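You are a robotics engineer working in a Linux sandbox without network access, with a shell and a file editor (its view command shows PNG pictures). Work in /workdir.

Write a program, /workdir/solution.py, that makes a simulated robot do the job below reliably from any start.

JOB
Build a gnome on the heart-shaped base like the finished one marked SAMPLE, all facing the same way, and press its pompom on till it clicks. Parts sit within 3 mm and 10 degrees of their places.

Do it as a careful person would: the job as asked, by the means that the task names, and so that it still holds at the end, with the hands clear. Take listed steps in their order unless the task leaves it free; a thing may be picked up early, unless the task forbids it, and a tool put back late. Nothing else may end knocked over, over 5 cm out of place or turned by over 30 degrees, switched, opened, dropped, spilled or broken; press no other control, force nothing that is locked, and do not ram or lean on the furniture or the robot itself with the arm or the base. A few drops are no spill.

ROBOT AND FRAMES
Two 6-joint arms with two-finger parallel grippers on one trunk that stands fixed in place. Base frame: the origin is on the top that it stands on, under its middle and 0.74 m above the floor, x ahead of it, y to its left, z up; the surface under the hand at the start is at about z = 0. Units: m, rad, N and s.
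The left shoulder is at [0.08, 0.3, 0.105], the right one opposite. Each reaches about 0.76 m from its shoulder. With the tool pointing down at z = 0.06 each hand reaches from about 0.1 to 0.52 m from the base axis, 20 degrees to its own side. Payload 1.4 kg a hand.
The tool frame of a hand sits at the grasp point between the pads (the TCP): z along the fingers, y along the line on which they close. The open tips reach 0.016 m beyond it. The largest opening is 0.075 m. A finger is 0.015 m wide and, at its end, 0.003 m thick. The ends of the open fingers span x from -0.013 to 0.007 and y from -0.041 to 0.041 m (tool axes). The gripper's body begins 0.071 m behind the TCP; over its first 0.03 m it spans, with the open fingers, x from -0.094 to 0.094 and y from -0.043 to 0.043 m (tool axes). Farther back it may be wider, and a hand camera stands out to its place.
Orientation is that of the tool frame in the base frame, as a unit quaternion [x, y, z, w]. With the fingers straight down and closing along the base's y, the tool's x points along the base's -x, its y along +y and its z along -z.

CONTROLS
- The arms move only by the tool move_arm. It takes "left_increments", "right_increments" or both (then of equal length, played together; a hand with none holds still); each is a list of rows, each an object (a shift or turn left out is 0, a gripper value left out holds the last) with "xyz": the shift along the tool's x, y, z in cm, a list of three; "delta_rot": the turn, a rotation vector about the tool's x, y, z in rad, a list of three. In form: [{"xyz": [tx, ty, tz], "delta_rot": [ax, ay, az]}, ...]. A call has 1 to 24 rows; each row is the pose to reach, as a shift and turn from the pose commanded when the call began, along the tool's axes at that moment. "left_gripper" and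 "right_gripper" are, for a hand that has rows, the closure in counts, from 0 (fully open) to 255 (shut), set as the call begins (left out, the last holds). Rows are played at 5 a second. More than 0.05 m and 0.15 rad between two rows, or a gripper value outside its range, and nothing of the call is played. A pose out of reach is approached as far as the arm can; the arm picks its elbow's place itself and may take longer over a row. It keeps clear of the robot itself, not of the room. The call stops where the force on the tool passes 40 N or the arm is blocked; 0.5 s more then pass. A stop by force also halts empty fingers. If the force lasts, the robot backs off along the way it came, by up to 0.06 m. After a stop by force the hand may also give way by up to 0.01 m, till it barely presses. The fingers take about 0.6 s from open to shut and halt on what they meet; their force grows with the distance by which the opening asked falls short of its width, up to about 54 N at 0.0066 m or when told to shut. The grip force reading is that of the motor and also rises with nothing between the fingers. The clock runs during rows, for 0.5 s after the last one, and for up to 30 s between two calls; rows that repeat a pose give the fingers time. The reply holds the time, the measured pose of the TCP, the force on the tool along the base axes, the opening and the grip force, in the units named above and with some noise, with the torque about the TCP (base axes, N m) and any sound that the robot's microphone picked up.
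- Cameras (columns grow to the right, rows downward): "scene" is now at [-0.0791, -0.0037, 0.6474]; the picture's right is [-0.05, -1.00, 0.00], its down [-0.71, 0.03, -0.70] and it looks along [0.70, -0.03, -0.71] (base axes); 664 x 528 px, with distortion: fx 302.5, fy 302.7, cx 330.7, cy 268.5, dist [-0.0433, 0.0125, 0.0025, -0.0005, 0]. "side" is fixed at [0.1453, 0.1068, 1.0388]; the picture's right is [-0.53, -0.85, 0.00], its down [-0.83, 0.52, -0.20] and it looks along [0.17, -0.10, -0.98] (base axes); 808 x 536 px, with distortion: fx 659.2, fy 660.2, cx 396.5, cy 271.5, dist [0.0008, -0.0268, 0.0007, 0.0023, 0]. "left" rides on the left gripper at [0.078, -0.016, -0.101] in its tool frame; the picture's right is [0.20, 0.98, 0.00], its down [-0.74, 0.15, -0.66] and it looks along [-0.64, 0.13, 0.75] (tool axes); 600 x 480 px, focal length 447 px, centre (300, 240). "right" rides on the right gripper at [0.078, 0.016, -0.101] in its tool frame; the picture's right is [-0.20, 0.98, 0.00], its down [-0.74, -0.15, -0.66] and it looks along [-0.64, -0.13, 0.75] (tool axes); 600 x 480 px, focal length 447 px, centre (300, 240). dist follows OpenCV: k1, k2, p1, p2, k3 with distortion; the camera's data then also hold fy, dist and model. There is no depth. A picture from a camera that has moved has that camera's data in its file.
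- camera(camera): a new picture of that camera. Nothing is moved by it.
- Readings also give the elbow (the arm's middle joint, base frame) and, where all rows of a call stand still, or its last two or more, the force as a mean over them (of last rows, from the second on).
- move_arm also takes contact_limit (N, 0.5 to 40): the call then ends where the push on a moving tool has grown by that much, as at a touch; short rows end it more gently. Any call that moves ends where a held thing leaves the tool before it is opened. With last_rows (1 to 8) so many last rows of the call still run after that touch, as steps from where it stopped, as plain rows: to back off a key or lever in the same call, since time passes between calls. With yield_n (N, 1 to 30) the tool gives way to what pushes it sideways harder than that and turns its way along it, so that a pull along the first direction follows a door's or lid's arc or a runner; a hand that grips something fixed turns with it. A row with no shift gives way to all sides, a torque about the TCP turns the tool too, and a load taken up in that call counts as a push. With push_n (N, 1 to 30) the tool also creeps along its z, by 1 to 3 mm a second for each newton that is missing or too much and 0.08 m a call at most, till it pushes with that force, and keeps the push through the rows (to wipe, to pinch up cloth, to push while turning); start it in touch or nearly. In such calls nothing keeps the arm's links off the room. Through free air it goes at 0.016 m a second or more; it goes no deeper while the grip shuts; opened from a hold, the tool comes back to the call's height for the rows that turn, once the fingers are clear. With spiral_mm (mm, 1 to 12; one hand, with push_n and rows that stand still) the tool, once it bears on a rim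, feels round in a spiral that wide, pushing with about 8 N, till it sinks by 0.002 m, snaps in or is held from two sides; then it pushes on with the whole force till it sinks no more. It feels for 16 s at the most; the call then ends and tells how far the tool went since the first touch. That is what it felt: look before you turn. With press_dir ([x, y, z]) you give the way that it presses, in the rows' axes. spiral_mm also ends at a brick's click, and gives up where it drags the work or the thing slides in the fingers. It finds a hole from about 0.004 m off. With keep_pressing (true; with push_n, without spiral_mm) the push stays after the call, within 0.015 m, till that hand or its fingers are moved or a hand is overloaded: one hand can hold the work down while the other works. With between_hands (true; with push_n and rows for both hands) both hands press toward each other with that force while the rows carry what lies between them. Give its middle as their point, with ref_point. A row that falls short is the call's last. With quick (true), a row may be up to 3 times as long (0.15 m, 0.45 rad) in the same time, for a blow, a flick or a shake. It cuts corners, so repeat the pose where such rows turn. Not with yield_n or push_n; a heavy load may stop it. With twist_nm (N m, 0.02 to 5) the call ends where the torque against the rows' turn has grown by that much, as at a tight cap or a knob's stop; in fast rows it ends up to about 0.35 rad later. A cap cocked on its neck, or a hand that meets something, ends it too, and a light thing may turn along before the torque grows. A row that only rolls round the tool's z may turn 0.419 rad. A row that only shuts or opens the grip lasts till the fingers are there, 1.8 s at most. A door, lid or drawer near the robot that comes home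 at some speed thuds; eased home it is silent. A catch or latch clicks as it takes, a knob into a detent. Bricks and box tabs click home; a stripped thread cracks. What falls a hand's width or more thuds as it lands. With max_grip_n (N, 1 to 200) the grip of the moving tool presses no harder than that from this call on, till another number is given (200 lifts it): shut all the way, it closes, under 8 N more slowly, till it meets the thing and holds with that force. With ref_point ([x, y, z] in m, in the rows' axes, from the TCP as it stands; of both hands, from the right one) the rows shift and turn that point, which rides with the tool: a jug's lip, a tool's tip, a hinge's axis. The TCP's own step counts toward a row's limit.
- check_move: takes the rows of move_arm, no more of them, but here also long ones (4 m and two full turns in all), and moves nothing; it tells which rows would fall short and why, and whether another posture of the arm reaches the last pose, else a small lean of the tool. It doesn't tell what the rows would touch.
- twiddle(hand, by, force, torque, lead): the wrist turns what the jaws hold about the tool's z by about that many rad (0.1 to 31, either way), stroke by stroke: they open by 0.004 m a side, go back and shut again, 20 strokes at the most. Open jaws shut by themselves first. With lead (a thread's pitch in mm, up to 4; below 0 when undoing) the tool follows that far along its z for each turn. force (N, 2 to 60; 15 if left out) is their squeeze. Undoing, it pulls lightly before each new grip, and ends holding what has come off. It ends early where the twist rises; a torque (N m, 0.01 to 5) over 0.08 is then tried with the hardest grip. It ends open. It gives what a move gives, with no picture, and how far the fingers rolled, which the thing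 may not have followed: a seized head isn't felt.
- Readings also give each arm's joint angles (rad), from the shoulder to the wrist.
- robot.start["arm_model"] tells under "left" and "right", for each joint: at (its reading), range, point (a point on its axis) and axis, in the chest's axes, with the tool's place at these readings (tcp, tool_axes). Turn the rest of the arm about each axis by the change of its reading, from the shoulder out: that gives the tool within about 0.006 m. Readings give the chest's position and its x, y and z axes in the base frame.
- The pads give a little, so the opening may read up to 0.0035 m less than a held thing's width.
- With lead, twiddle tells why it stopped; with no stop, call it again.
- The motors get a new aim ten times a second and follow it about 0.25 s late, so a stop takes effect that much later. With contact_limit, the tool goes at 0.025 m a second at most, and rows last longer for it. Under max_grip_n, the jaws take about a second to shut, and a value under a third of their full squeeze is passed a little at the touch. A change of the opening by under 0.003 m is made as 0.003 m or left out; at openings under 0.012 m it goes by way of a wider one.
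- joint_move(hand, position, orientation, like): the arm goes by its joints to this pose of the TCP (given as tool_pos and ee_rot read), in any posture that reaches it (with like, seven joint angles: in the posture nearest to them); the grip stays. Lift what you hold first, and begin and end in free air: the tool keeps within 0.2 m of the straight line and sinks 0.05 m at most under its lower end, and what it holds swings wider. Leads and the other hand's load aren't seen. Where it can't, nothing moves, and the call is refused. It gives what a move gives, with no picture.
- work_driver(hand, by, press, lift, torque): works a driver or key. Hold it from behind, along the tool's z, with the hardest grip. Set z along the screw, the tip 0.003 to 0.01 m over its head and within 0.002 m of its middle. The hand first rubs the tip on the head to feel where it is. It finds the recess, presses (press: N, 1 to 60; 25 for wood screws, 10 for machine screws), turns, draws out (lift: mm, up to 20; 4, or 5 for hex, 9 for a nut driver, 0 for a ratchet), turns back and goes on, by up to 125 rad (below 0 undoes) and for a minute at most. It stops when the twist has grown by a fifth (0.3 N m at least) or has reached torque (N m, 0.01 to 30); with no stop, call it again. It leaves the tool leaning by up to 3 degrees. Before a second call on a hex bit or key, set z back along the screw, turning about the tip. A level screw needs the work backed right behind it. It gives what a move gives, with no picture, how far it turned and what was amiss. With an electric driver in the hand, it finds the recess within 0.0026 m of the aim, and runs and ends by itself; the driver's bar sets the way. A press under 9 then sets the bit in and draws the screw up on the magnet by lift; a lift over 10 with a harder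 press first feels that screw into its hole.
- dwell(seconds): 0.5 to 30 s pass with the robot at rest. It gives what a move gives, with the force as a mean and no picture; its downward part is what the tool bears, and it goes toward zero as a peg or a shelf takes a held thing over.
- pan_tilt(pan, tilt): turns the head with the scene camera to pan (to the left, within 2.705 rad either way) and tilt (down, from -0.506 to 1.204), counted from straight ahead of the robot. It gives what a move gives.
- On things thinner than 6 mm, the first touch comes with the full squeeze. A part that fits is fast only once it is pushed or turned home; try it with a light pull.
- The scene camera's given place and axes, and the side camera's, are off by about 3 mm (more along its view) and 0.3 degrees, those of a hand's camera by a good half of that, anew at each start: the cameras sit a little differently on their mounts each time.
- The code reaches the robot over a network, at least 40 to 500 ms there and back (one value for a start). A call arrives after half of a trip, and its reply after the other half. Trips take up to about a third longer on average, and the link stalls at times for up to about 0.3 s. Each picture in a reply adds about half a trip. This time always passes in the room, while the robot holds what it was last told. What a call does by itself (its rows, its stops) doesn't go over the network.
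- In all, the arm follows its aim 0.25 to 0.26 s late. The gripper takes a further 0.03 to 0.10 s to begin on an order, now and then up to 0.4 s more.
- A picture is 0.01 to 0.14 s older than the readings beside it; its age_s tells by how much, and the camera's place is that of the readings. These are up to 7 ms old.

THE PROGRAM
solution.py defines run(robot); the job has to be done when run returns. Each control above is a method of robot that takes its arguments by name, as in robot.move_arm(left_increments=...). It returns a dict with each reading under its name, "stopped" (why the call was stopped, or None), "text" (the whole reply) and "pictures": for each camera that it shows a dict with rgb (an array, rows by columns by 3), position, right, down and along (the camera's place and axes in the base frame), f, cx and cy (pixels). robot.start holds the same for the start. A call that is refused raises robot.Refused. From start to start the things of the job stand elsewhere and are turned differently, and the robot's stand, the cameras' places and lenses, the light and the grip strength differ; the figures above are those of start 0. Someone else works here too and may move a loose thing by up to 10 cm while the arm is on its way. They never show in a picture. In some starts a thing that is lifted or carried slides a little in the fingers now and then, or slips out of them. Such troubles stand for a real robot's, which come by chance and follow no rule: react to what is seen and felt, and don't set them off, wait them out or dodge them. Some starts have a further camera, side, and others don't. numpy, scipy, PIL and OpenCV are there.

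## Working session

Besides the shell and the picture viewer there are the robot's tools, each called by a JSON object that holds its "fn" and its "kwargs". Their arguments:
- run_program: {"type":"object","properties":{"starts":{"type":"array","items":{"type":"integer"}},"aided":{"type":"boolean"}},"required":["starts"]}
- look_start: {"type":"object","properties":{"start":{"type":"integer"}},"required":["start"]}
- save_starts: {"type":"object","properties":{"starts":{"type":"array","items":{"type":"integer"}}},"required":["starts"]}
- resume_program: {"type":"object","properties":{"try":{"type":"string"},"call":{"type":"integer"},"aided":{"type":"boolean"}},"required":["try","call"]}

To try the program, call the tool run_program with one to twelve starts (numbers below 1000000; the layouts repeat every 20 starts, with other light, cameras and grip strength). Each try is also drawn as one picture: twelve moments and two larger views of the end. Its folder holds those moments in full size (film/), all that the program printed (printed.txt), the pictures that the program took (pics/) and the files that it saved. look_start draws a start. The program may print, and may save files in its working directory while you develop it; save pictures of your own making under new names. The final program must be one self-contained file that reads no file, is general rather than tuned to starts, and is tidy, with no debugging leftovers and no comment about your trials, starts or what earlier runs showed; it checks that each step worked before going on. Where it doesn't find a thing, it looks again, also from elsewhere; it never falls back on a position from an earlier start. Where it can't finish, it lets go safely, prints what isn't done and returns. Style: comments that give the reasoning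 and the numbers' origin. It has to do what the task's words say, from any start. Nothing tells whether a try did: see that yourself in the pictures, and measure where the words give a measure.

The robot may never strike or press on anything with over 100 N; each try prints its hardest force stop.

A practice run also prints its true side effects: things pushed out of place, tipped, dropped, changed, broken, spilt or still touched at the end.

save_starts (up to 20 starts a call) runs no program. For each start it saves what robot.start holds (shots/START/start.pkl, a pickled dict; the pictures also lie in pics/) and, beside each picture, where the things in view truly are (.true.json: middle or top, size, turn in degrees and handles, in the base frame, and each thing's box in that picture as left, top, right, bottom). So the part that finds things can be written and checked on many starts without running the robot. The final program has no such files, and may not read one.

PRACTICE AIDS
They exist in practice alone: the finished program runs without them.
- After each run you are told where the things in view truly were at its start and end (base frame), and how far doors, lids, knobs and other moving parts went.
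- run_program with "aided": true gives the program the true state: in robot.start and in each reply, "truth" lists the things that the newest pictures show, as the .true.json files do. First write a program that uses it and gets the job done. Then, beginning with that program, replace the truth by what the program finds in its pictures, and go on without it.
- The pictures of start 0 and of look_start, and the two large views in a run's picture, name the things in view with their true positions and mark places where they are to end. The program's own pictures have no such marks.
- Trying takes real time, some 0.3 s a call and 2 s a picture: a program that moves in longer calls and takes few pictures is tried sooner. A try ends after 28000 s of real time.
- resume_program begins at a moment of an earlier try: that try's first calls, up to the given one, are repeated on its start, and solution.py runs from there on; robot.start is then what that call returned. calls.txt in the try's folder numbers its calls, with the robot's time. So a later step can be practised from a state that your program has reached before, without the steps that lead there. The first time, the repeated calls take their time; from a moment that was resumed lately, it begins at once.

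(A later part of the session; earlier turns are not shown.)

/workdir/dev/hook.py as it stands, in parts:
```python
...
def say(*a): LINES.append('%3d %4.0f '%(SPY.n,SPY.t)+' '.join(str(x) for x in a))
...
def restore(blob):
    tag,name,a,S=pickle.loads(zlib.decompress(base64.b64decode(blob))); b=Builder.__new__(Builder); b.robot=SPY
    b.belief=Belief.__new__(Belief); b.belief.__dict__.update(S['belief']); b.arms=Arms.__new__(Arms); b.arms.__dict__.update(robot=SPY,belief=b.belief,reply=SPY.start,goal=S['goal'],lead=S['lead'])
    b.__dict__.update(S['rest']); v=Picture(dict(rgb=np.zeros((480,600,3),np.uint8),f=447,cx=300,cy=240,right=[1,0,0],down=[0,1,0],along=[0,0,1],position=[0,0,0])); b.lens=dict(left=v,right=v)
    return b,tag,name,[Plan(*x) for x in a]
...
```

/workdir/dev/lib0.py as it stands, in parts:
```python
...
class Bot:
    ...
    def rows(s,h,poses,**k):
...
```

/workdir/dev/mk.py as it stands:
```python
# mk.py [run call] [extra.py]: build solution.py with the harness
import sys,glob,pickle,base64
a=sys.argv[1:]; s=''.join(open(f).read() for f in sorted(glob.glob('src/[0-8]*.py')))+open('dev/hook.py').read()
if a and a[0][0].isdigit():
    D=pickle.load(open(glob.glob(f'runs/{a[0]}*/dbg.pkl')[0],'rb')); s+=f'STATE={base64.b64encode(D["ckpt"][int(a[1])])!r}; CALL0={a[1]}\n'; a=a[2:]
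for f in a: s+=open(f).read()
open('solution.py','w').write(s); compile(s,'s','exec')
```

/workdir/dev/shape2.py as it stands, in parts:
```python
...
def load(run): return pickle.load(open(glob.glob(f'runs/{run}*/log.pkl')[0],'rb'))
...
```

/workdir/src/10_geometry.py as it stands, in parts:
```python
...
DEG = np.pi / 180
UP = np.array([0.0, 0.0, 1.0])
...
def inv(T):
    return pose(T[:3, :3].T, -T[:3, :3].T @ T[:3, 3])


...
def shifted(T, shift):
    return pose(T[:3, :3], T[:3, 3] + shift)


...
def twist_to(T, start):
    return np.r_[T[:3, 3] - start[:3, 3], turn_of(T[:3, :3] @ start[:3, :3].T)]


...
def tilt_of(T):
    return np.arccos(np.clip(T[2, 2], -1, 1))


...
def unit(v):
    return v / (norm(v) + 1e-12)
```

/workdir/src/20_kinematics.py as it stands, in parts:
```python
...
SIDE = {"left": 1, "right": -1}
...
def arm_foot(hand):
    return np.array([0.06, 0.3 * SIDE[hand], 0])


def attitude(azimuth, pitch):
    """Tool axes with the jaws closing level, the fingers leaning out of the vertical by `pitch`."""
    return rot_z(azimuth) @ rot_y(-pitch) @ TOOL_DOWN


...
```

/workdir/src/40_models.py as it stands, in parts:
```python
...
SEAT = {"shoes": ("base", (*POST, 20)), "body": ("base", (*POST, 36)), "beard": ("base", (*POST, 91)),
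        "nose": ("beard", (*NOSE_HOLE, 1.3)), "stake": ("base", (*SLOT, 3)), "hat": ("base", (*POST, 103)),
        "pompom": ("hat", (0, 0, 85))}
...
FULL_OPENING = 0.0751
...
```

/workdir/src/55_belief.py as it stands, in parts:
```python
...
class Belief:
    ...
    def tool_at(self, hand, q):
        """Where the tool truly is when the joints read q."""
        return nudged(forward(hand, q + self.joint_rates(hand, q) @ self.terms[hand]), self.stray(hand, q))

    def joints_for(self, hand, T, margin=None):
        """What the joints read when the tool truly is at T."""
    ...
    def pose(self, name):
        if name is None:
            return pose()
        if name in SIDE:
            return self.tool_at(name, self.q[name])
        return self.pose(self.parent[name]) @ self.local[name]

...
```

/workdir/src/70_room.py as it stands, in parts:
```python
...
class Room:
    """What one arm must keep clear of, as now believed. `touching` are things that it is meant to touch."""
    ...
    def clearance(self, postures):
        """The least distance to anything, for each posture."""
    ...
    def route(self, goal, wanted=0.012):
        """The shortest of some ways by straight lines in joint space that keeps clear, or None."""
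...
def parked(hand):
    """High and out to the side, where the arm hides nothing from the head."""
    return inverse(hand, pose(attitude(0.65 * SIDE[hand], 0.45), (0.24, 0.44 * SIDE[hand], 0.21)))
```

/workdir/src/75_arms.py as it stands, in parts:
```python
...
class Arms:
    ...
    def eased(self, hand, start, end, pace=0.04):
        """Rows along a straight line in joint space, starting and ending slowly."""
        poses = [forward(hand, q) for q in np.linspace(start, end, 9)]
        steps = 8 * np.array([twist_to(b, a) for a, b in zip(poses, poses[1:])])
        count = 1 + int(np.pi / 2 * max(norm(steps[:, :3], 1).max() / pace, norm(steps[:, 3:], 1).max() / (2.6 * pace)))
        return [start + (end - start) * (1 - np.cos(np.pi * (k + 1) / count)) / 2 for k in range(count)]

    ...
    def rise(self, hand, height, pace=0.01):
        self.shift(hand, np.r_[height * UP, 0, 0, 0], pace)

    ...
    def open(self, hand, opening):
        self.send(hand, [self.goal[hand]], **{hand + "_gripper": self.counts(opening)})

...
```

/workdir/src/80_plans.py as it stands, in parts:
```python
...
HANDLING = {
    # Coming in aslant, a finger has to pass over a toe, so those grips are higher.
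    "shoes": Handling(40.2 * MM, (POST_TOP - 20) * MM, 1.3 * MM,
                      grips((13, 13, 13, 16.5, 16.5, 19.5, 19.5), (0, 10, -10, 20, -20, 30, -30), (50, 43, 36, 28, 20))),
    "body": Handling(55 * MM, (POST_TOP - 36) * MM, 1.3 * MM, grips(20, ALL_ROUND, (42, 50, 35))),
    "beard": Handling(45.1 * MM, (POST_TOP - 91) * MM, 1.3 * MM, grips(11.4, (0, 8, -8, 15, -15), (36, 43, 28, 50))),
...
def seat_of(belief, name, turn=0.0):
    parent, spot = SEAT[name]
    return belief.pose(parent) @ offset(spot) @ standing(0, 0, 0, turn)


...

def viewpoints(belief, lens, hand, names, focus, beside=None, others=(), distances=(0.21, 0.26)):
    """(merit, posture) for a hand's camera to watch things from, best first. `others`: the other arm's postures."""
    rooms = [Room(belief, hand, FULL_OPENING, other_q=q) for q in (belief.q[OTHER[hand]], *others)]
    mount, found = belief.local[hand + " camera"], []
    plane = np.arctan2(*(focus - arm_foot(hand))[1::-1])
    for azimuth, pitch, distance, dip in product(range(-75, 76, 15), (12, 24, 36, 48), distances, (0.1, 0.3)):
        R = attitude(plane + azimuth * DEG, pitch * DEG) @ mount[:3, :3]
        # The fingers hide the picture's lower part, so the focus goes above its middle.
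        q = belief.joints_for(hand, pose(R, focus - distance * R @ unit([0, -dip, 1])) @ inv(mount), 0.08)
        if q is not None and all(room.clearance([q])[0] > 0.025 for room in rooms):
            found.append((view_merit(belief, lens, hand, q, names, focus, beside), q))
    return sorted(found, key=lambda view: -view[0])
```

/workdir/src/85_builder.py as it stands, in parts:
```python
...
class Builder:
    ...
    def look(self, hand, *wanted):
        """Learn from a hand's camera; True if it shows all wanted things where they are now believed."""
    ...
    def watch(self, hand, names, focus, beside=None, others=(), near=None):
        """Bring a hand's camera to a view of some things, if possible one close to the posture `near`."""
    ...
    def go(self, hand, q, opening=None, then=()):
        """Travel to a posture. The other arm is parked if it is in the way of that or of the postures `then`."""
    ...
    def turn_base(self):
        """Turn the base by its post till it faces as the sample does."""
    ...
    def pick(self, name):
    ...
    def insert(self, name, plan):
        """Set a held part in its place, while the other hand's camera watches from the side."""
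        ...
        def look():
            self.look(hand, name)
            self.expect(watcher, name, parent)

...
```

View /workdir/v/a.png

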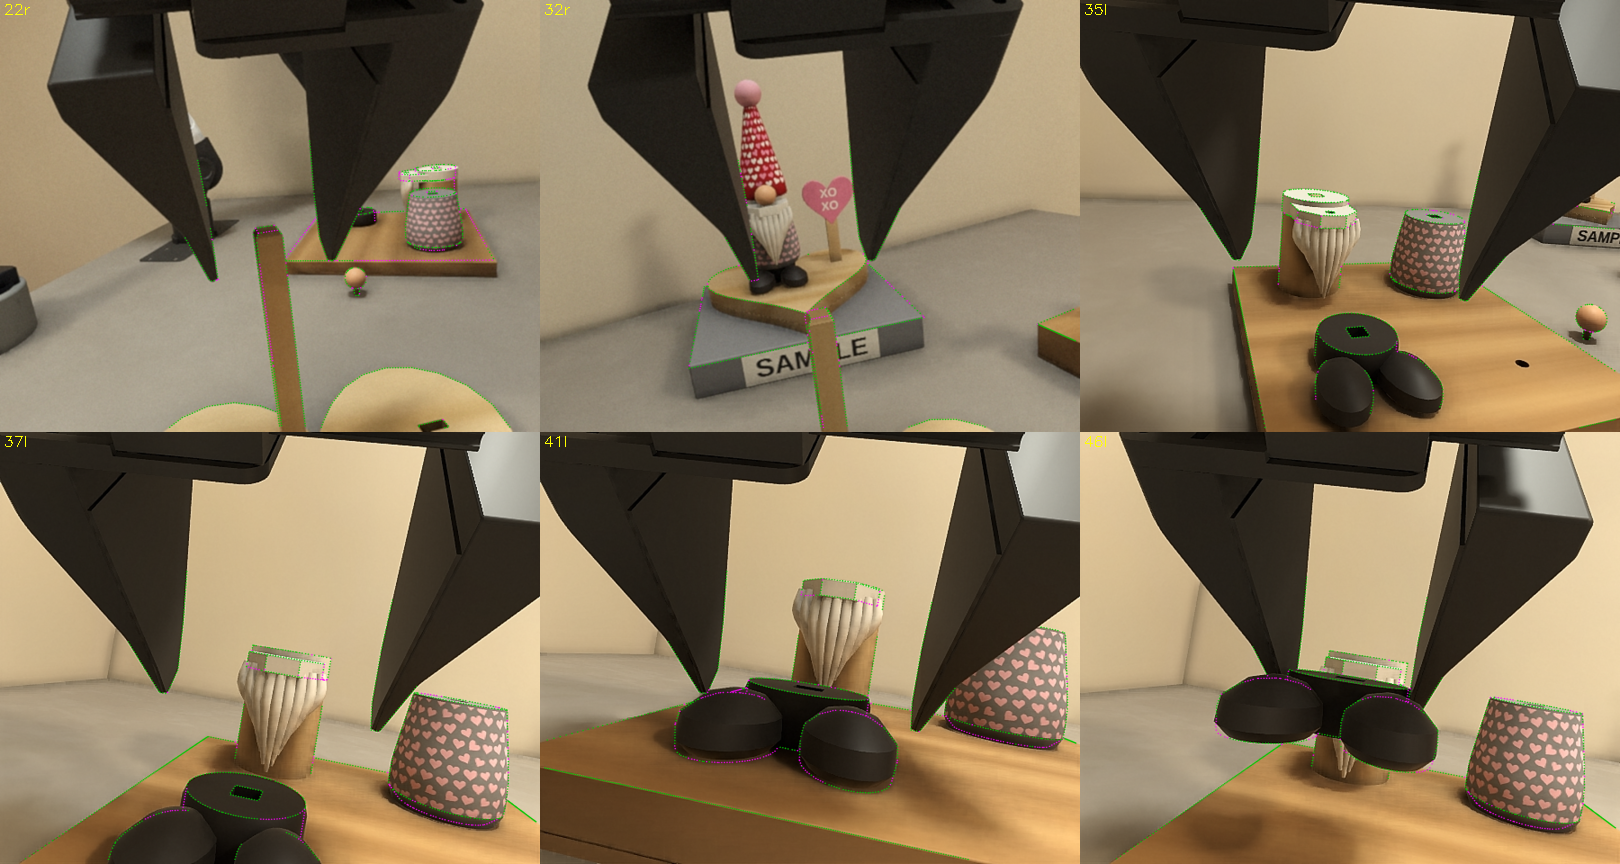

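```bash
cd /workdir; cat > dev/s_on.py <<'E'
def script(b,tag,name,a):
    names=list(SEAT)
    if tag=='turn': b.turn_base(); name=names[0]
    for n in names[names.index(name):]:
        b.insert(n,a[0] if tag=='insert' and n==name else b.pick(n))
    for hand in SIDE: b.go(hand,parked(hand))
E
python dev/mk.py 012 32 dev/s_on.py; ls runs | tail -2
```

```text
011_start23
012_start0
```

{"fn": "resume_program", "kwargs": {"try": "012_start0", "call": 32, "aided": true}}

```text
start 0: the program ran to its end; ended at 94 s after 14 calls; force stops 0; side effects: gnome shoes is still touched; picture: runs/013_start0/film.png
truly, at the start (base frame, m): gnome base middle [0.349, -0.103, 0.064], turned 28.0 degrees; gnome shoe block middle [0.297, 0.305, 0.023], turned -90.0 degrees; gnome body middle [0.395, 0.215, 0.043], turned -90.0 degrees; gnome beard middle [0.395, 0.305, 0.052], turned -90.0 degrees; gnome nose middle [0.325, 0.122, 0.013], turned 130.0 degrees; gnome hat middle [0.391, -0.445, 0.075], turned -91.0 degrees; heart stake middle [0.412, -0.345, 0.054], turned -91.0 degrees; pink pompom middle [0.292, -0.369, 0.04], turned -91.0 degrees; beard board middle [0.345, 0.26, 0.041], turned -90.0 degrees; hat board middle [0.337, -0.39, 0.014], turned -91.0 degrees; sample gnome middle [0.599, -0.162, 0.121], turned -103.0 degrees
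truly, at the end (base frame, m): gnome base middle [0.345, -0.106, 0.064], turned -103.0 degrees; gnome shoe block middle [0.354, -0.099, 0.149], turned -104.0 degrees; gnome body middle [0.395, 0.215, 0.043], turned -90.0 degrees; gnome beard middle [0.395, 0.305, 0.052], turned -90.0 degrees; gnome nose middle [0.325, 0.122, 0.013], turned 130.0 degrees; gnome hat middle [0.391, -0.445, 0.075], turned -91.0 degrees; heart stake middle [0.412, -0.345, 0.054], turned -91.0 degrees; pink pompom middle [0.292, -0.369, 0.04], turned -91.0 degrees; hat board middle [0.337, -0.39, 0.014], turned -91.0 degrees; sample gnome middle [0.599, -0.162, 0.121], turned -103.0 degrees; beard board middle [0.345, 0.26, 0.041], turned -90.0 degrees
 46   94 TROUBLE the right camera can't be brought to the shoes
 46   94 Traceback (most recent call last):
  File "solution.py", line 1650, in run
    script(BUILDER,*rest)
    ~~~~~~^^^^^^^^^^^^^^^
  File "solution.py", line 1660, in script
    b.insert(n,a[0] if tag=='insert' and n==name else b.pick(n))
    ~~~~~~~~^^^^^^^^^^^^^^^^^^^^^^^^^^^^^^^^^^^^^^^^^^^^^^^^^^^^
  File "solution.py", line 1617, in g
    r=f(s,*a,**k)
  File "solution.py", line 1527, in insert
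    self.watch(watcher, [name, parent], place(entry)[:3, 3], hovering.pose(hand + " camera")[:3, 3], [low])
    ~~~~~~~~~~^^^^^^^^^^^^^^^^^^^^^^^^^^^^^^^^^^^^^^^^^^^^^^^^^^^^^^^^^^^^^^^^^^^^^^^^^^^^^^^^^^^^^^^^^^^^^
  File "solution.py", line 1371, in watch
    raise Trouble(f"the {hand} camera can't be brought to the {names[0]}")
<run_path>.Trouble: the right camera can't be brought to the shoes
```

```bash
cd /workdir; ls runs | tail -2; cut -c1-250 runs/013*/log.txt | tail -n +15 | head -150
```

```text
012_start0
013_start0
 45   89 look l  shoes:0.55/248/4 body:0.61/221/1 beardB:0.86/115/1 beard:0.74/67/1 
 45   89 == CKPT insert shoes
 46   94   move l 23 at [366 -97 168] err [-2.6 -1.6  1.4] F [-2.1, 3.7, -2.1] w 40.7  [shoes xy [ 0.7 -1.2] z 129.6 (entry+21.3) rot [-0.4 -0.3 -0.2]]
 46   94 TROUBLE the right camera can't be brought to the shoes
 46   94 Traceback (most recent call last):
  File "solution.py", line 1650, in run
    script(BUILDER,*rest)
    ~~~~~~^^^^^^^^^^^^^^^
  File "solution.py", line 1660, in script
    b.insert(n,a[0] if tag=='insert' and n==name else b.pick(n))
    ~~~~~~~~^^^^^^^^^^^^^^^^^^^^^^^^^^^^^^^^^^^^^^^^^^^^^^^^^^^^
  File "solution.py", line 1617, in g
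    r=f(s,*a,**k)
  File "solution.py", line 1527, in insert
    self.watch(watcher, [name, parent], place(entry)[:3, 3], hovering.pose(hand + " camera")[:3, 3], [low])
    ~~~~~~~~~~^^^^^^^^^^^^^^^^^^^^^^^^^^^^^^^^^^^^^^^^^^^^^^^^^^^^^^^^^^^^^^^^^^^^^^^^^^^^^^^^^^^^^^^^^^^^^
  File "solution.py", line 1371, in watch
    raise Trouble(f"the {hand} camera can't be brought to the {names[0]}")
<run_path>.Trouble: the right camera can't be brought to the shoes
```

```bash
cd /workdir; cat > dev/off.py <<'E'
# offline access to checkpoints
exec(open('dev/shape2.py').read())
exec(open('dev/hook.py').read())
np.set_printoptions(precision=2,suppress=True,linewidth=170)
class _S: start=None; n=0; t=0
SPY=_S()
def state(run,call):
    global BUILDER
    D=pickle.load(open(glob.glob(f'runs/{run}*/dbg.pkl')[0],'rb')); r=restore(base64.b64encode(D['ckpt'][call])); BUILDER=r[0]; return r
E
python - <<'E'
exec(open('dev/off.py').read())
b,tag,name,(plan,)=state('013',45); B=b.belief; hand='left'; entry=HANDLING[name].entry
tool=lambda h: shifted(seat_of(B,name),h*UP)@inv(B.local[name])
low=B.joints_for(hand,tool(0)); B.q[hand]=B.joints_for(hand,tool(entry+.02)); focus=shifted(seat_of(B,name),entry*UP)[:3,3]
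h='right'; rooms=[Room(B,h,FULL_OPENING,other_q=q) for q in (B.q[hand],low)]; mount=B.local[h+' camera']; plane=np.arctan2(*(focus - arm_foot(h))[1::-1]); print(plane/DEG,focus)
for distance in (.21,.26,.31):
  for pitch in (12,24,36,48):
    s=''
    for azimuth in range(-75,106,15):
        R = attitude(plane + azimuth * DEG, pitch * DEG) @ mount[:3, :3]
        q = B.joints_for(h, pose(R, focus - distance * R @ unit([0, -.2, 1])) @ inv(mount), 0.08)
        s+='   --  ' if q is None else '%3.0f,%3.0f'%tuple(r.clearance([q])[0]*1000 for r in rooms)
        s+=' '
    print(distance,pitch,s)
E
```

```text
32.73961342018995 [ 0.37 -0.10  0.13]
0.21 12    --      --      --      --      --      --      --      --      --      --      --      --      --   
0.21 24    --      --   -54,-26 -64,-39 -56,-30 -53,-13 -55,-11 -50, -4 -44,  5    --      --      --      --   
0.21 36    --   -83,-52 -64,-53 -64,-64 -54,-35 -49,-22 -46,-16 -39, -5 -38,  6 -39, -4    --      --      --   
0.21 48    --   -67,-57 -49,-55 -54,-65 -45,-42 -37,-29 -29,-19 -25, -5 -30,  1 -25,-10    --      --      --   
0.26 12    --      --      --      --      --      --      --      --      --      --      --      --      --   
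0.26 24    --      --      --   -59,-36 -63,-19 -55,-11 -37,  7 -23, 29    --      --      --      --      --   
0.26 36    --      --   -51,-53 -58,-47 -63,-39 -54,-17 -27,  9  -6, 32  -2, 37    --      --      --      --   
0.26 48    --      --   -43,-51 -48,-47 -39,-39 -22,-12   4, 16  12, 29  19, 35    --      --      --      --   
0.31 12    --      --      --      --      --      --      --      --      --      --      --      --      --   
0.31 24    --      --      --      --      --   -25, 22    --      --      --      --      --      --      --   
0.31 36    --      --      --   -49,-35 -25, -2 -11, 23  13, 48  40, 75    --      --      --      --      --   
0.31 48    --      --      --    -7,-17   5,  7  22, 28  38, 38  59, 71    --      --      --      --      --   
```

```bash
cd /workdir; python - <<'E'
s=open('src/80_plans.py').read()
s=s.replace("others=(), distances=(0.21, 0.26)):","others=()):")
s=s.replace("product(range(-75, 76, 15), (12, 24, 36, 48), distances, (0.1, 0.3)):","product(range(-84, 85, 12), (15, 28, 40, 52), (0.21, 0.25, 0.29, 0.34), (0.1, 0.3)):")
s=s.replace("room.clearance([q])[0] > 0.025 for room in rooms","room.clearance([q])[0] > 0.018 for room in rooms")
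open('src/80_plans.py','w').write(s)
E
python dev/mk.py 013 45 dev/s_on.py
```

```text
(no output)
```

{"fn": "resume_program", "kwargs": {"try": "013_start0", "call": 45, "aided": true}}

```text
start 0: the program ran to its end; ended at 92 s after 1 calls; force stops 0; side effects: none; picture: runs/014_start0/film.png
truly, at the start (base frame, m): gnome base middle [0.349, -0.103, 0.064], turned 28.0 degrees; gnome shoe block middle [0.297, 0.305, 0.023], turned -90.0 degrees; gnome body middle [0.395, 0.215, 0.043], turned -90.0 degrees; gnome beard middle [0.395, 0.305, 0.052], turned -90.0 degrees; gnome nose middle [0.325, 0.122, 0.013], turned 130.0 degrees; gnome hat middle [0.391, -0.445, 0.075], turned -91.0 degrees; heart stake middle [0.412, -0.345, 0.054], turned -91.0 degrees; pink pompom middle [0.292, -0.369, 0.04], turned -91.0 degrees; beard board middle [0.345, 0.26, 0.041], turned -90.0 degrees; hat board middle [0.337, -0.39, 0.014], turned -91.0 degrees; sample gnome middle [0.599, -0.162, 0.121], turned -103.0 degrees
truly, at the end (base frame, m): gnome base middle [0.345, -0.106, 0.064], turned -103.0 degrees; gnome shoe block middle [0.339, 0.296, 0.023], turned -177.0 degrees; gnome body middle [0.395, 0.215, 0.043], turned -90.0 degrees; gnome beard middle [0.395, 0.306, 0.052], turned -92.0 degrees; gnome nose middle [0.325, 0.122, 0.013], turned 130.0 degrees; gnome hat middle [0.391, -0.445, 0.075], turned -91.0 degrees; heart stake middle [0.412, -0.345, 0.054], turned -91.0 degrees; pink pompom middle [0.292, -0.369, 0.04], turned -91.0 degrees; beard board middle [0.345, 0.26, 0.041], turned -90.0 degrees; hat board middle [0.337, -0.39, 0.014], turned -91.0 degrees
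 46   92 !! stopped in row 8 (left hand): the held thing left the tool; the commanded pose is now the measured one ['stopped in row 8 (left hand): the held thing left the tool; the commanded pose is now the measured one']
 46   92 TROUBLE the left arm was stopped: stopped in row 8 (left hand): the held thing left the tool; the commanded pose is now the measured one
```

```bash
cd /workdir; ls runs | tail -1; cut -c1-250 runs/014*/log.txt | head -120
```

```text
014_start0
 45    0 == CKPT insert shoes
 46   92 !! stopped in row 8 (left hand): the held thing left the tool; the commanded pose is now the measured one ['stopped in row 8 (left hand): the held thing left the tool; the commanded pose is now the measured one']
 46   92 TROUBLE the left arm was stopped: stopped in row 8 (left hand): the held thing left the tool; the commanded pose is now the measured one
 46   92 ^^^^^^^^^^^^^^^^^^^^^^^
  File "solution.py", line 1416, in go
    if crowded or not self.arms.travel(hand, q, opening):
                      ~~~~~~~~~~~~~~~~^^^^^^^^^^^^^^^^^^
  File "solution.py", line 1126, in travel
    self.play(hand, rows, **({} if opening is None else {hand + "_gripper": self.counts(opening)}))
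    ~~~~~~~~~^^^^^^^^^^^^^^^^^^^^^^^^^^^^^^^^^^^^^^^^^^^^^^^^^^^^^^^^^^^^^^^^^^^^^^^^^^^^^^^^^^^^^^
  File "solution.py", line 1104, in play
    self.send(hand, postures[first:first + 24], **options)
    ~~~~~~~~~^^^^^^^^^^^^^^^^^^^^^^^^^^^^^^^^^^^^^^^^^^^^^
  File "solution.py", line 1617, in g
    r=f(s,*a,**k)
  File "solution.py", line 1098, in send
    raise Trouble(f"the {hand} arm was stopped: {self.reply['stopped']}")
<run_path>.Trouble: the left arm was stopped: stopped in row 8 (left hand): the held thing left the tool; the commanded pose is now the measured one
```

```bash
cd /workdir; cat runs/014*/printed.txt | tail -5 | cut -c1-300; ls runs/014*/film; python - <<'E'
exec(open('dev/off.py').read())
b,tag,name,(plan,)=state('013',45); B=b.belief; hand='left'; entry=HANDLING[name].entry
tool=lambda h: shifted(seat_of(B,name),h*UP)@inv(B.local[name])
R=Room(B,hand); way=R.route(B.joints_for(hand,tool(entry+.02))); rows=[]
for q in way: rows+=b.arms.eased(hand,rows[-1] if rows else B.q[hand],q)
for i,q in enumerate(rows): print(i+1,(B.tool_at(hand,q)@B.local[name])[:3,3]*1000,'%.0f'%(R.clearance([q])[0]*1000),'tilt %.0f'%(tilt_of(B.tool_at(hand,q)@B.local[name])/DEG))
E
```

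```text
 46   92 !! stopped in row 8 (left hand): the held thing left the tool; the commanded pose is now the measured one ['stopped in row 8 (left hand): the held thing left the tool; the commanded pose is now the measured one']
 46   92 TROUBLE the left arm was stopped: stopped in row 8 (left hand): the held thing left the tool; the commanded pose is now the measured one
00_66s.png
01_66s.png
02_72s.png
03_72s.png
04_77s.png
05_77s.png
06_83s.png
07_83s.png
08_89s.png
09_89s.png
10_92s.png
11_92s.png
1 [314.95 306.54  58.56] 29 tilt 0
2 [318.11 303.47  61.99] 30 tilt 0
3 [323.33 298.21  67.52] 24 tilt 0
4 [330.53 290.53  74.87] 17 tilt 1
5 [339.51 280.14  83.66] 13 tilt 1
6 [349.97 266.72  93.44] 15 tilt 2
7 [361.46 249.98 103.70] 25 tilt 2
8 [373.36 229.73 113.94] 42 tilt 2
9 [384.95 205.94 123.64] 52 tilt 3
10 [395.39 178.82 132.36] 61 tilt 3
11 [403.92 148.87 139.77] 64 tilt 3
12 [409.88 116.87 145.63] 65 tilt 3
13 [412.87  83.82 149.86] 78 tilt 3
14 [412.80  50.88 152.51] 84 tilt 2
15 [409.91  19.22 153.75] 80 tilt 2
16 [404.75 -10.06 153.85] 66 tilt 2
17 [398.13 -36.04 153.13] 42 tilt 1
18 [390.97 -58.00 151.93] 27 tilt 1
19 [384.21 -75.43 150.60] 22 tilt 0
20 [378.70 -88.04 149.42] 21 tilt 0
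21 [375.10 -95.66 148.61] 21 tilt 0
22 [373.86 -98.20 148.33] 21 tilt 0
```

View /workdir/runs/014_start0/film.png

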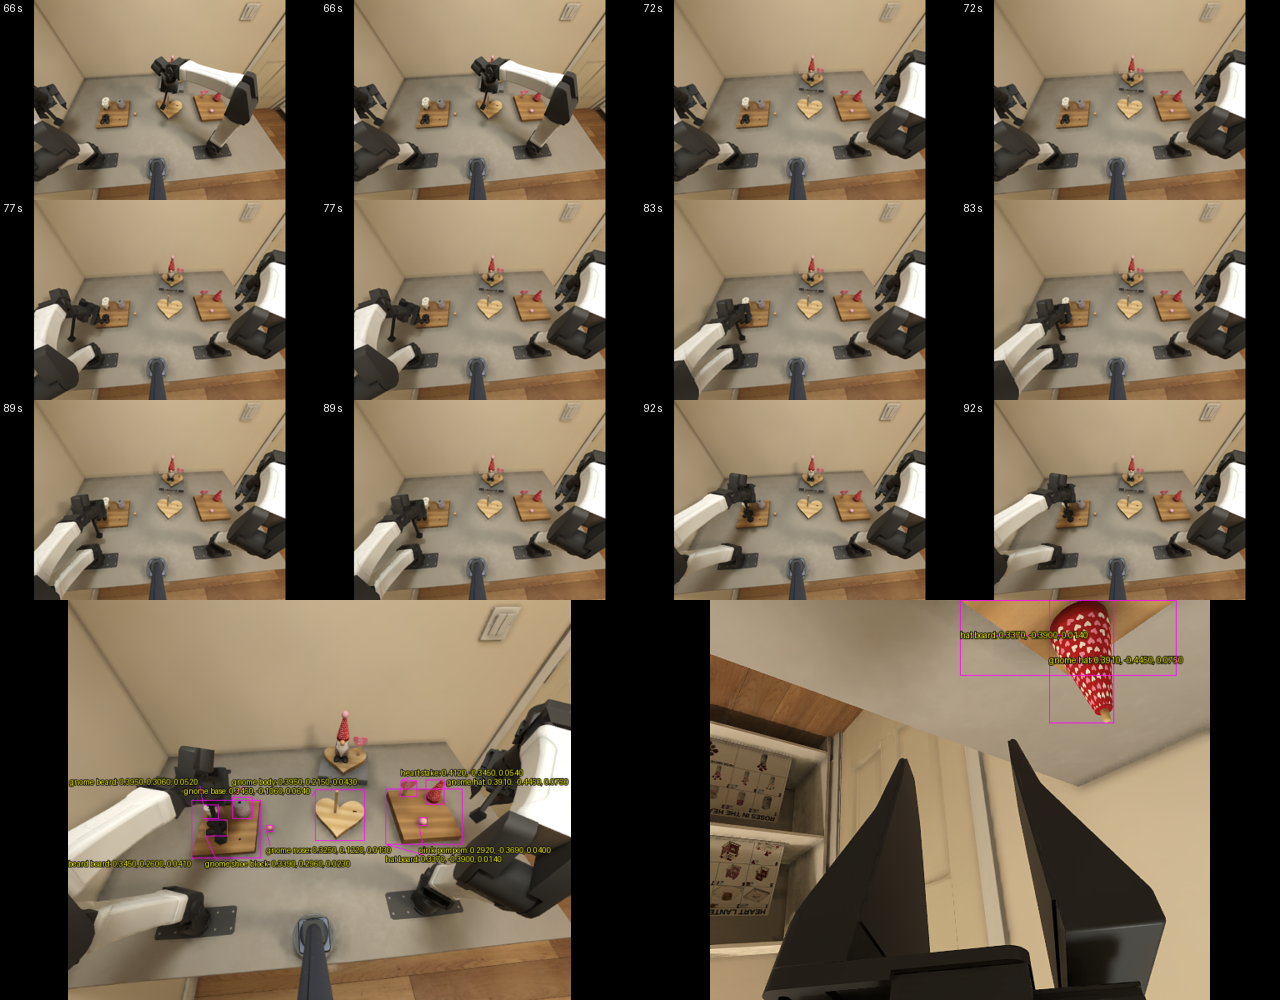

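{"fn": "resume_program", "kwargs": {"try": "013_start0", "call": 46, "aided": true}}

```text
start 0: the program ran to its end; ended at 104 s after 4 calls; force stops 0; side effects: none; picture: runs/015_start0/film.png
truly, at the start (base frame, m): gnome base middle [0.349, -0.103, 0.064], turned 28.0 degrees; gnome shoe block middle [0.297, 0.305, 0.023], turned -90.0 degrees; gnome body middle [0.395, 0.215, 0.043], turned -90.0 degrees; gnome beard middle [0.395, 0.305, 0.052], turned -90.0 degrees; gnome nose middle [0.325, 0.122, 0.013], turned 130.0 degrees; gnome hat middle [0.391, -0.445, 0.075], turned -91.0 degrees; heart stake middle [0.412, -0.345, 0.054], turned -91.0 degrees; pink pompom middle [0.292, -0.369, 0.04], turned -91.0 degrees; beard board middle [0.345, 0.26, 0.041], turned -90.0 degrees; hat board middle [0.337, -0.39, 0.014], turned -91.0 degrees; sample gnome middle [0.599, -0.162, 0.121], turned -103.0 degrees
truly, at the end (base frame, m): gnome base middle [0.345, -0.106, 0.064], turned -103.0 degrees; gnome shoe block middle [0.343, 0.22, 0.023], turned 164.0 degrees; gnome body middle [0.395, 0.215, 0.043], turned -90.0 degrees; gnome beard middle [0.395, 0.305, 0.052], turned -90.0 degrees; gnome nose middle [0.325, 0.122, 0.013], turned 130.0 degrees; gnome hat middle [0.391, -0.445, 0.075], turned -91.0 degrees; heart stake middle [0.412, -0.345, 0.054], turned -91.0 degrees; pink pompom middle [0.292, -0.369, 0.04], turned -91.0 degrees; sample gnome middle [0.599, -0.162, 0.121], turned -103.0 degrees; hat board middle [0.337, -0.39, 0.014], turned -91.0 degrees; beard board middle [0.345, 0.26, 0.041], turned -90.0 degrees
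 49  103 TROUBLE the right camera doesn't show the shoes and the base
 49  103 Traceback (most recent call last):
  File "solution.py", line 1650, in run
    script(BUILDER,*rest)
    ~~~~~~^^^^^^^^^^^^^^^
  File "solution.py", line 1660, in script
    b.insert(n,a[0] if tag=='insert' and n==name else b.pick(n))
    ~~~~~~~~^^^^^^^^^^^^^^^^^^^^^^^^^^^^^^^^^^^^^^^^^^^^^^^^^^^^
  File "solution.py", line 1617, in g
    r=f(s,*a,**k)
  File "solution.py", line 1528, in insert
    look()
    ~~~~^^
  File "solution.py", line 1522, in look
    self.expect(watcher, name, parent)
    ~~~~~~~~~~~^^^^^^^^^^^^^^^^^^^^^^^
  File "solution.py", line 1361, in expect
    raise Trouble(f"the {hand} camera doesn't show the {' and the '.join(names)}")
<run_path>.Trouble: the right camera doesn't show the shoes and the base
```

```bash
cd /workdir; cut -c1-200 runs/015*/log.txt | head -6; cat runs/015*/calls.txt | tail -8; cat > dev/s_a.py <<'E'
def script(b,tag,name,a):
    B,A=b.belief,b.arms; h='left'
    print(SPY.start['text'])
    A.rise(h,.05); print(A.reply['left_grasp_force'],A.reply['left_gripper_width'])
    b.go(h,B.joints_for(h,pose(attitude(-.3,50*DEG),(.3,.1,.15)))); print(A.reply['left_grasp_force'],A.reply['left_gripper_width'])
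    b.look(h,name)
    for az in (0,1):
        b.watch('right',[name],B.pose(name)[:3,3],B.pose('left camera')[:3,3] if az==0 else B.pose('right camera')[:3,3]); b.look('right',name)
    for k in range(4):
        for y in (.2,0):
            b.go(h,B.joints_for(h,pose(attitude(-.3,50*DEG),(.3,y,.16)))); print(A.reply['left_grasp_force'],A.reply['left_gripper_width'])
        b.look(h,name); say(twist_to(B.local[name],inv(a[0].grip))*1000)
E
python dev/mk.py 013 45 dev/s_a.py
```

```text
 45    0 == CKPT insert shoes
 46   96   move l 23 at [ 429 -101  221] err [60.6 -6.3 52.9] F [0.3, 1.6, 0.6] w 0.0 
 47  103   move r 24 at [ 233 -211  232] err [ 2.2 -2.1  1.0] F [0.2, -0.6, -0.7] w 74.9 
 48  103 look l MISSING shoes:X sample:0.75/67/8 
 49  103 look r MISSING rightF:0.91/83/0 base:0.84/163/2 shoes:X 
 49  103 TROUBLE the right camera doesn't show the shoes and the base
43 86.8 s move_arm
44 88.6 s move_arm
45 88.7 s camera
46 92.3 s move_arm
47 96.5 s move_arm
48 102.9 s move_arm
49 103.0 s camera
50 103.7 s camera
```

{"fn": "resume_program", "kwargs": {"try": "013_start0", "call": 45, "aided": true}}

```text
start 0: the program ran to its end; ended at 91 s after 1 calls; force stops 0; side effects: none; picture: runs/016_start0/film.png
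truly, at the start (base frame, m): gnome base middle [0.349, -0.103, 0.064], turned 28.0 degrees; gnome shoe block middle [0.297, 0.305, 0.023], turned -90.0 degrees; gnome body middle [0.395, 0.215, 0.043], turned -90.0 degrees; gnome beard middle [0.395, 0.305, 0.052], turned -90.0 degrees; gnome nose middle [0.325, 0.122, 0.013], turned 130.0 degrees; gnome hat middle [0.391, -0.445, 0.075], turned -91.0 degrees; heart stake middle [0.412, -0.345, 0.054], turned -91.0 degrees; pink pompom middle [0.292, -0.369, 0.04], turned -91.0 degrees; beard board middle [0.345, 0.26, 0.041], turned -90.0 degrees; hat board middle [0.337, -0.39, 0.014], turned -91.0 degrees; sample gnome middle [0.599, -0.162, 0.121], turned -103.0 degrees
truly, at the end (base frame, m): gnome base middle [0.345, -0.106, 0.064], turned -103.0 degrees; gnome shoe block middle [0.292, 0.412, 0.008], turned 69.0 degrees; gnome body middle [0.395, 0.215, 0.043], turned -90.0 degrees; gnome beard middle [0.395, 0.305, 0.052], turned -90.0 degrees; gnome nose middle [0.325, 0.122, 0.013], turned 130.0 degrees; gnome hat middle [0.391, -0.445, 0.075], turned -91.0 degrees; heart stake middle [0.412, -0.345, 0.054], turned -91.0 degrees; pink pompom middle [0.292, -0.369, 0.04], turned -91.0 degrees; beard board middle [0.345, 0.26, 0.041], turned -90.0 degrees; hat board middle [0.337, -0.39, 0.014], turned -91.0 degrees
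taken
 46   91 !! stopped in row 7 (left hand): the held thing left the tool; the commanded pose is now the measured one ['stopped in row 7 (left hand): the held thing left the tool; the commanded pose is now the measured one']
 46   91 TROUBLE the left arm was stopped: stopped in row 7 (left hand): the held thing left the tool; the commanded pose is now the measured one
```

```bash
cd /workdir; cut -c1-200 runs/016*/log.txt | head -40
```

```text
 46   91 !! stopped in row 7 (left hand): the held thing left the tool; the commanded pose is now the measured one ['stopped in row 7 (left hand): the held thing left the tool; the commanded pose is n
 46   91 TROUBLE the left arm was stopped: stopped in row 7 (left hand): the held thing left the tool; the commanded pose is now the measured one
 46   91 solution.py", line 1138, in shift
    self.follow(hand, [nudged(start, twist * (k + 1) / count) for k in range(count)])
    ~~~~~~~~~~~^^^^^^^^^^^^^^^^^^^^^^^^^^^^^^^^^^^^^^^^^^^^^^^^^^^^^^^^^^^^^^^^^^^^^^
  File "solution.py", line 1132, in follow
    self.play(hand, [q.clip(JOINT_MIN + 0.015, JOINT_MAX - 0.015) for q in postures])
    ~~~~~~~~~^^^^^^^^^^^^^^^^^^^^^^^^^^^^^^^^^^^^^^^^^^^^^^^^^^^^^^^^^^^^^^^^^^^^^^^^
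  File "solution.py", line 1104, in play
    self.send(hand, postures[first:first + 24], **options)
    ~~~~~~~~~^^^^^^^^^^^^^^^^^^^^^^^^^^^^^^^^^^^^^^^^^^^^^
  File "solution.py", line 1617, in g
    r=f(s,*a,**k)
  File "solution.py", line 1098, in send
    raise Trouble(f"the {hand} arm was stopped: {self.reply['stopped']}")
<run_path>.Trouble: the left arm was stopped: stopped in row 7 (left hand): the held thing left the tool; the commanded pose is now the measured one
```

```bash
cd /workdir; cat > dev/s_a.py <<'E'
def script(b,tag,name,a):
    B,A=b.belief,b.arms; h='left'
    def rep(t):
        b.look(h,name); say('REP',t,A.reply.get('left_grasp_force'),A.reply.get('left_gripper_width'),twist_to(B.local[name],inv(a[0].grip))*1000)
    for k in range(3):
        A.reply=b.robot.dwell(seconds=4); rep('dwell')
    b.watch('right',[name],B.pose(name)[:3,3],B.pose('left camera')[:3,3]); b.look('right',name)
    for k in range(8):
        A.rise(h,.01); rep('rise')
    b.look('right',name)
    for k in range(3):
        for y in (.2,0):
            b.go(h,B.joints_for(h,pose(attitude(-.3,50*DEG),(.3,y+.1,.16))))
        rep('carry')
E
python dev/mk.py 013 45 dev/s_a.py
```

```text
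(no output)
```

{"fn": "resume_program", "kwargs": {"try": "013_start0", "call": 45, "aided": true}}

```text
start 0: the program ran to its end; ended at 120 s after 14 calls; force stops 0; side effects: none; picture: runs/017_start0/film.png
truly, at the start (base frame, m): gnome base middle [0.349, -0.103, 0.064], turned 28.0 degrees; gnome shoe block middle [0.297, 0.305, 0.023], turned -90.0 degrees; gnome body middle [0.395, 0.215, 0.043], turned -90.0 degrees; gnome beard middle [0.395, 0.305, 0.052], turned -90.0 degrees; gnome nose middle [0.325, 0.122, 0.013], turned 130.0 degrees; gnome hat middle [0.391, -0.445, 0.075], turned -91.0 degrees; heart stake middle [0.412, -0.345, 0.054], turned -91.0 degrees; pink pompom middle [0.292, -0.369, 0.04], turned -91.0 degrees; beard board middle [0.345, 0.26, 0.041], turned -90.0 degrees; hat board middle [0.337, -0.39, 0.014], turned -91.0 degrees; sample gnome middle [0.599, -0.162, 0.121], turned -103.0 degrees
truly, at the end (base frame, m): gnome base middle [0.345, -0.106, 0.064], turned -103.0 degrees; gnome shoe block middle [0.305, 0.286, 0.023], turned -47.0 degrees; gnome body middle [0.395, 0.215, 0.043], turned -90.0 degrees; gnome beard middle [0.395, 0.305, 0.052], turned -90.0 degrees; gnome nose middle [0.325, 0.122, 0.013], turned 130.0 degrees; gnome hat middle [0.391, -0.445, 0.075], turned -91.0 degrees; heart stake middle [0.412, -0.345, 0.054], turned -91.0 degrees; pink pompom middle [0.292, -0.369, 0.04], turned -91.0 degrees; beard board middle [0.345, 0.26, 0.041], turned -90.0 degrees
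 59  120 !! stopped in row 3 (left hand): the held thing left the tool; the commanded pose is now the measured one ['stopped in row 3 (left hand): the held thing left the tool; the commanded pose is now the measured one']
 59  120 TROUBLE the left arm was stopped: stopped in row 3 (left hand): the held thing left the tool; the commanded pose is now the measured one
```

```bash
cd /workdir; grep -v '^ *File\|^    ' runs/017*/log.txt | cut -c1-170 | head -50
```

```text
 47   93 look l  shoes:0.55/248/1 body:0.66/185/27 beardB:0.81/113/3 beard:0.70/67/1 
 47   93 REP dwell 31.0 0.0407 [-0.7  0.2 -0.5 -7.5 10.7 -6.3]
 49   99 look l  shoes:0.56/242/0 body:X beardB:0.74/117/5 beard:0.65/66/4 
 49   99 REP dwell 30.8 0.0407 [-0.7  0.3 -0.6 -9.1 10.4 -7.2]
 51  104 look l  shoes:0.56/242/0 body:X beardB:0.69/117/7 beard:0.55/64/4 
 51  104 REP dwell 30.4 0.0407 [-0.7  0.3 -0.6 -9.9 10.3 -7.6]
 52  110   move r 24 at [428 -48 196] err [-0.0 -0.2 -2.6] F [-5.7, -3.4, -4.7] w 74.9 
 53  114   move r 15 at [283 179 157] err [-1.4 -1.0 -2.0] F [-1.2, -4.7, -1.9] w 74.9 
 54  114 look r  rightF:0.83/83/0 shoes:0.65/150/3 body:0.73/167/3 beard:0.76/206/1 beardB:0.84/78/1 
 55  116   move l 3 at [306 308  86] err [-1.1  2.1  2.0] F [0.6, -0.5, -2.2] w 40.7 
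 56  116 look l  shoes:0.48/244/11 body:0.65/225/8 beardB:0.83/129/15 
 56  116 REP rise 31.1 0.0407 [-1.6  0.4 -0.6 -5.7 35.1 -5.8]
 57  118   move l 3 at [307 308  95] err [-0.8  1.4  1.9] F [0.0, 0.5, -2.1] w 40.7 
 58  118 look l  shoes:0.47/246/2 beardB:0.86/132/5 body:0.80/181/4 
 58  118 REP rise 30.6 0.0407 [-1.5  0.3 -0.7 -5.1 36.5 -4.3]
 59  120 !! stopped in row 3 (left hand): the held thing left the tool; the commanded pose is now the measured one ['stopped in row 3 (left hand): the held thing left the
 59  120 TROUBLE the left arm was stopped: stopped in row 3 (left hand): the held thing left the tool; the commanded pose is now the measured one
 59  120 solution.py", line 1138, in shift
<run_path>.Trouble: the left arm was stopped: stopped in row 3 (left hand): the held thing left the tool; the commanded pose is now the measured one
```

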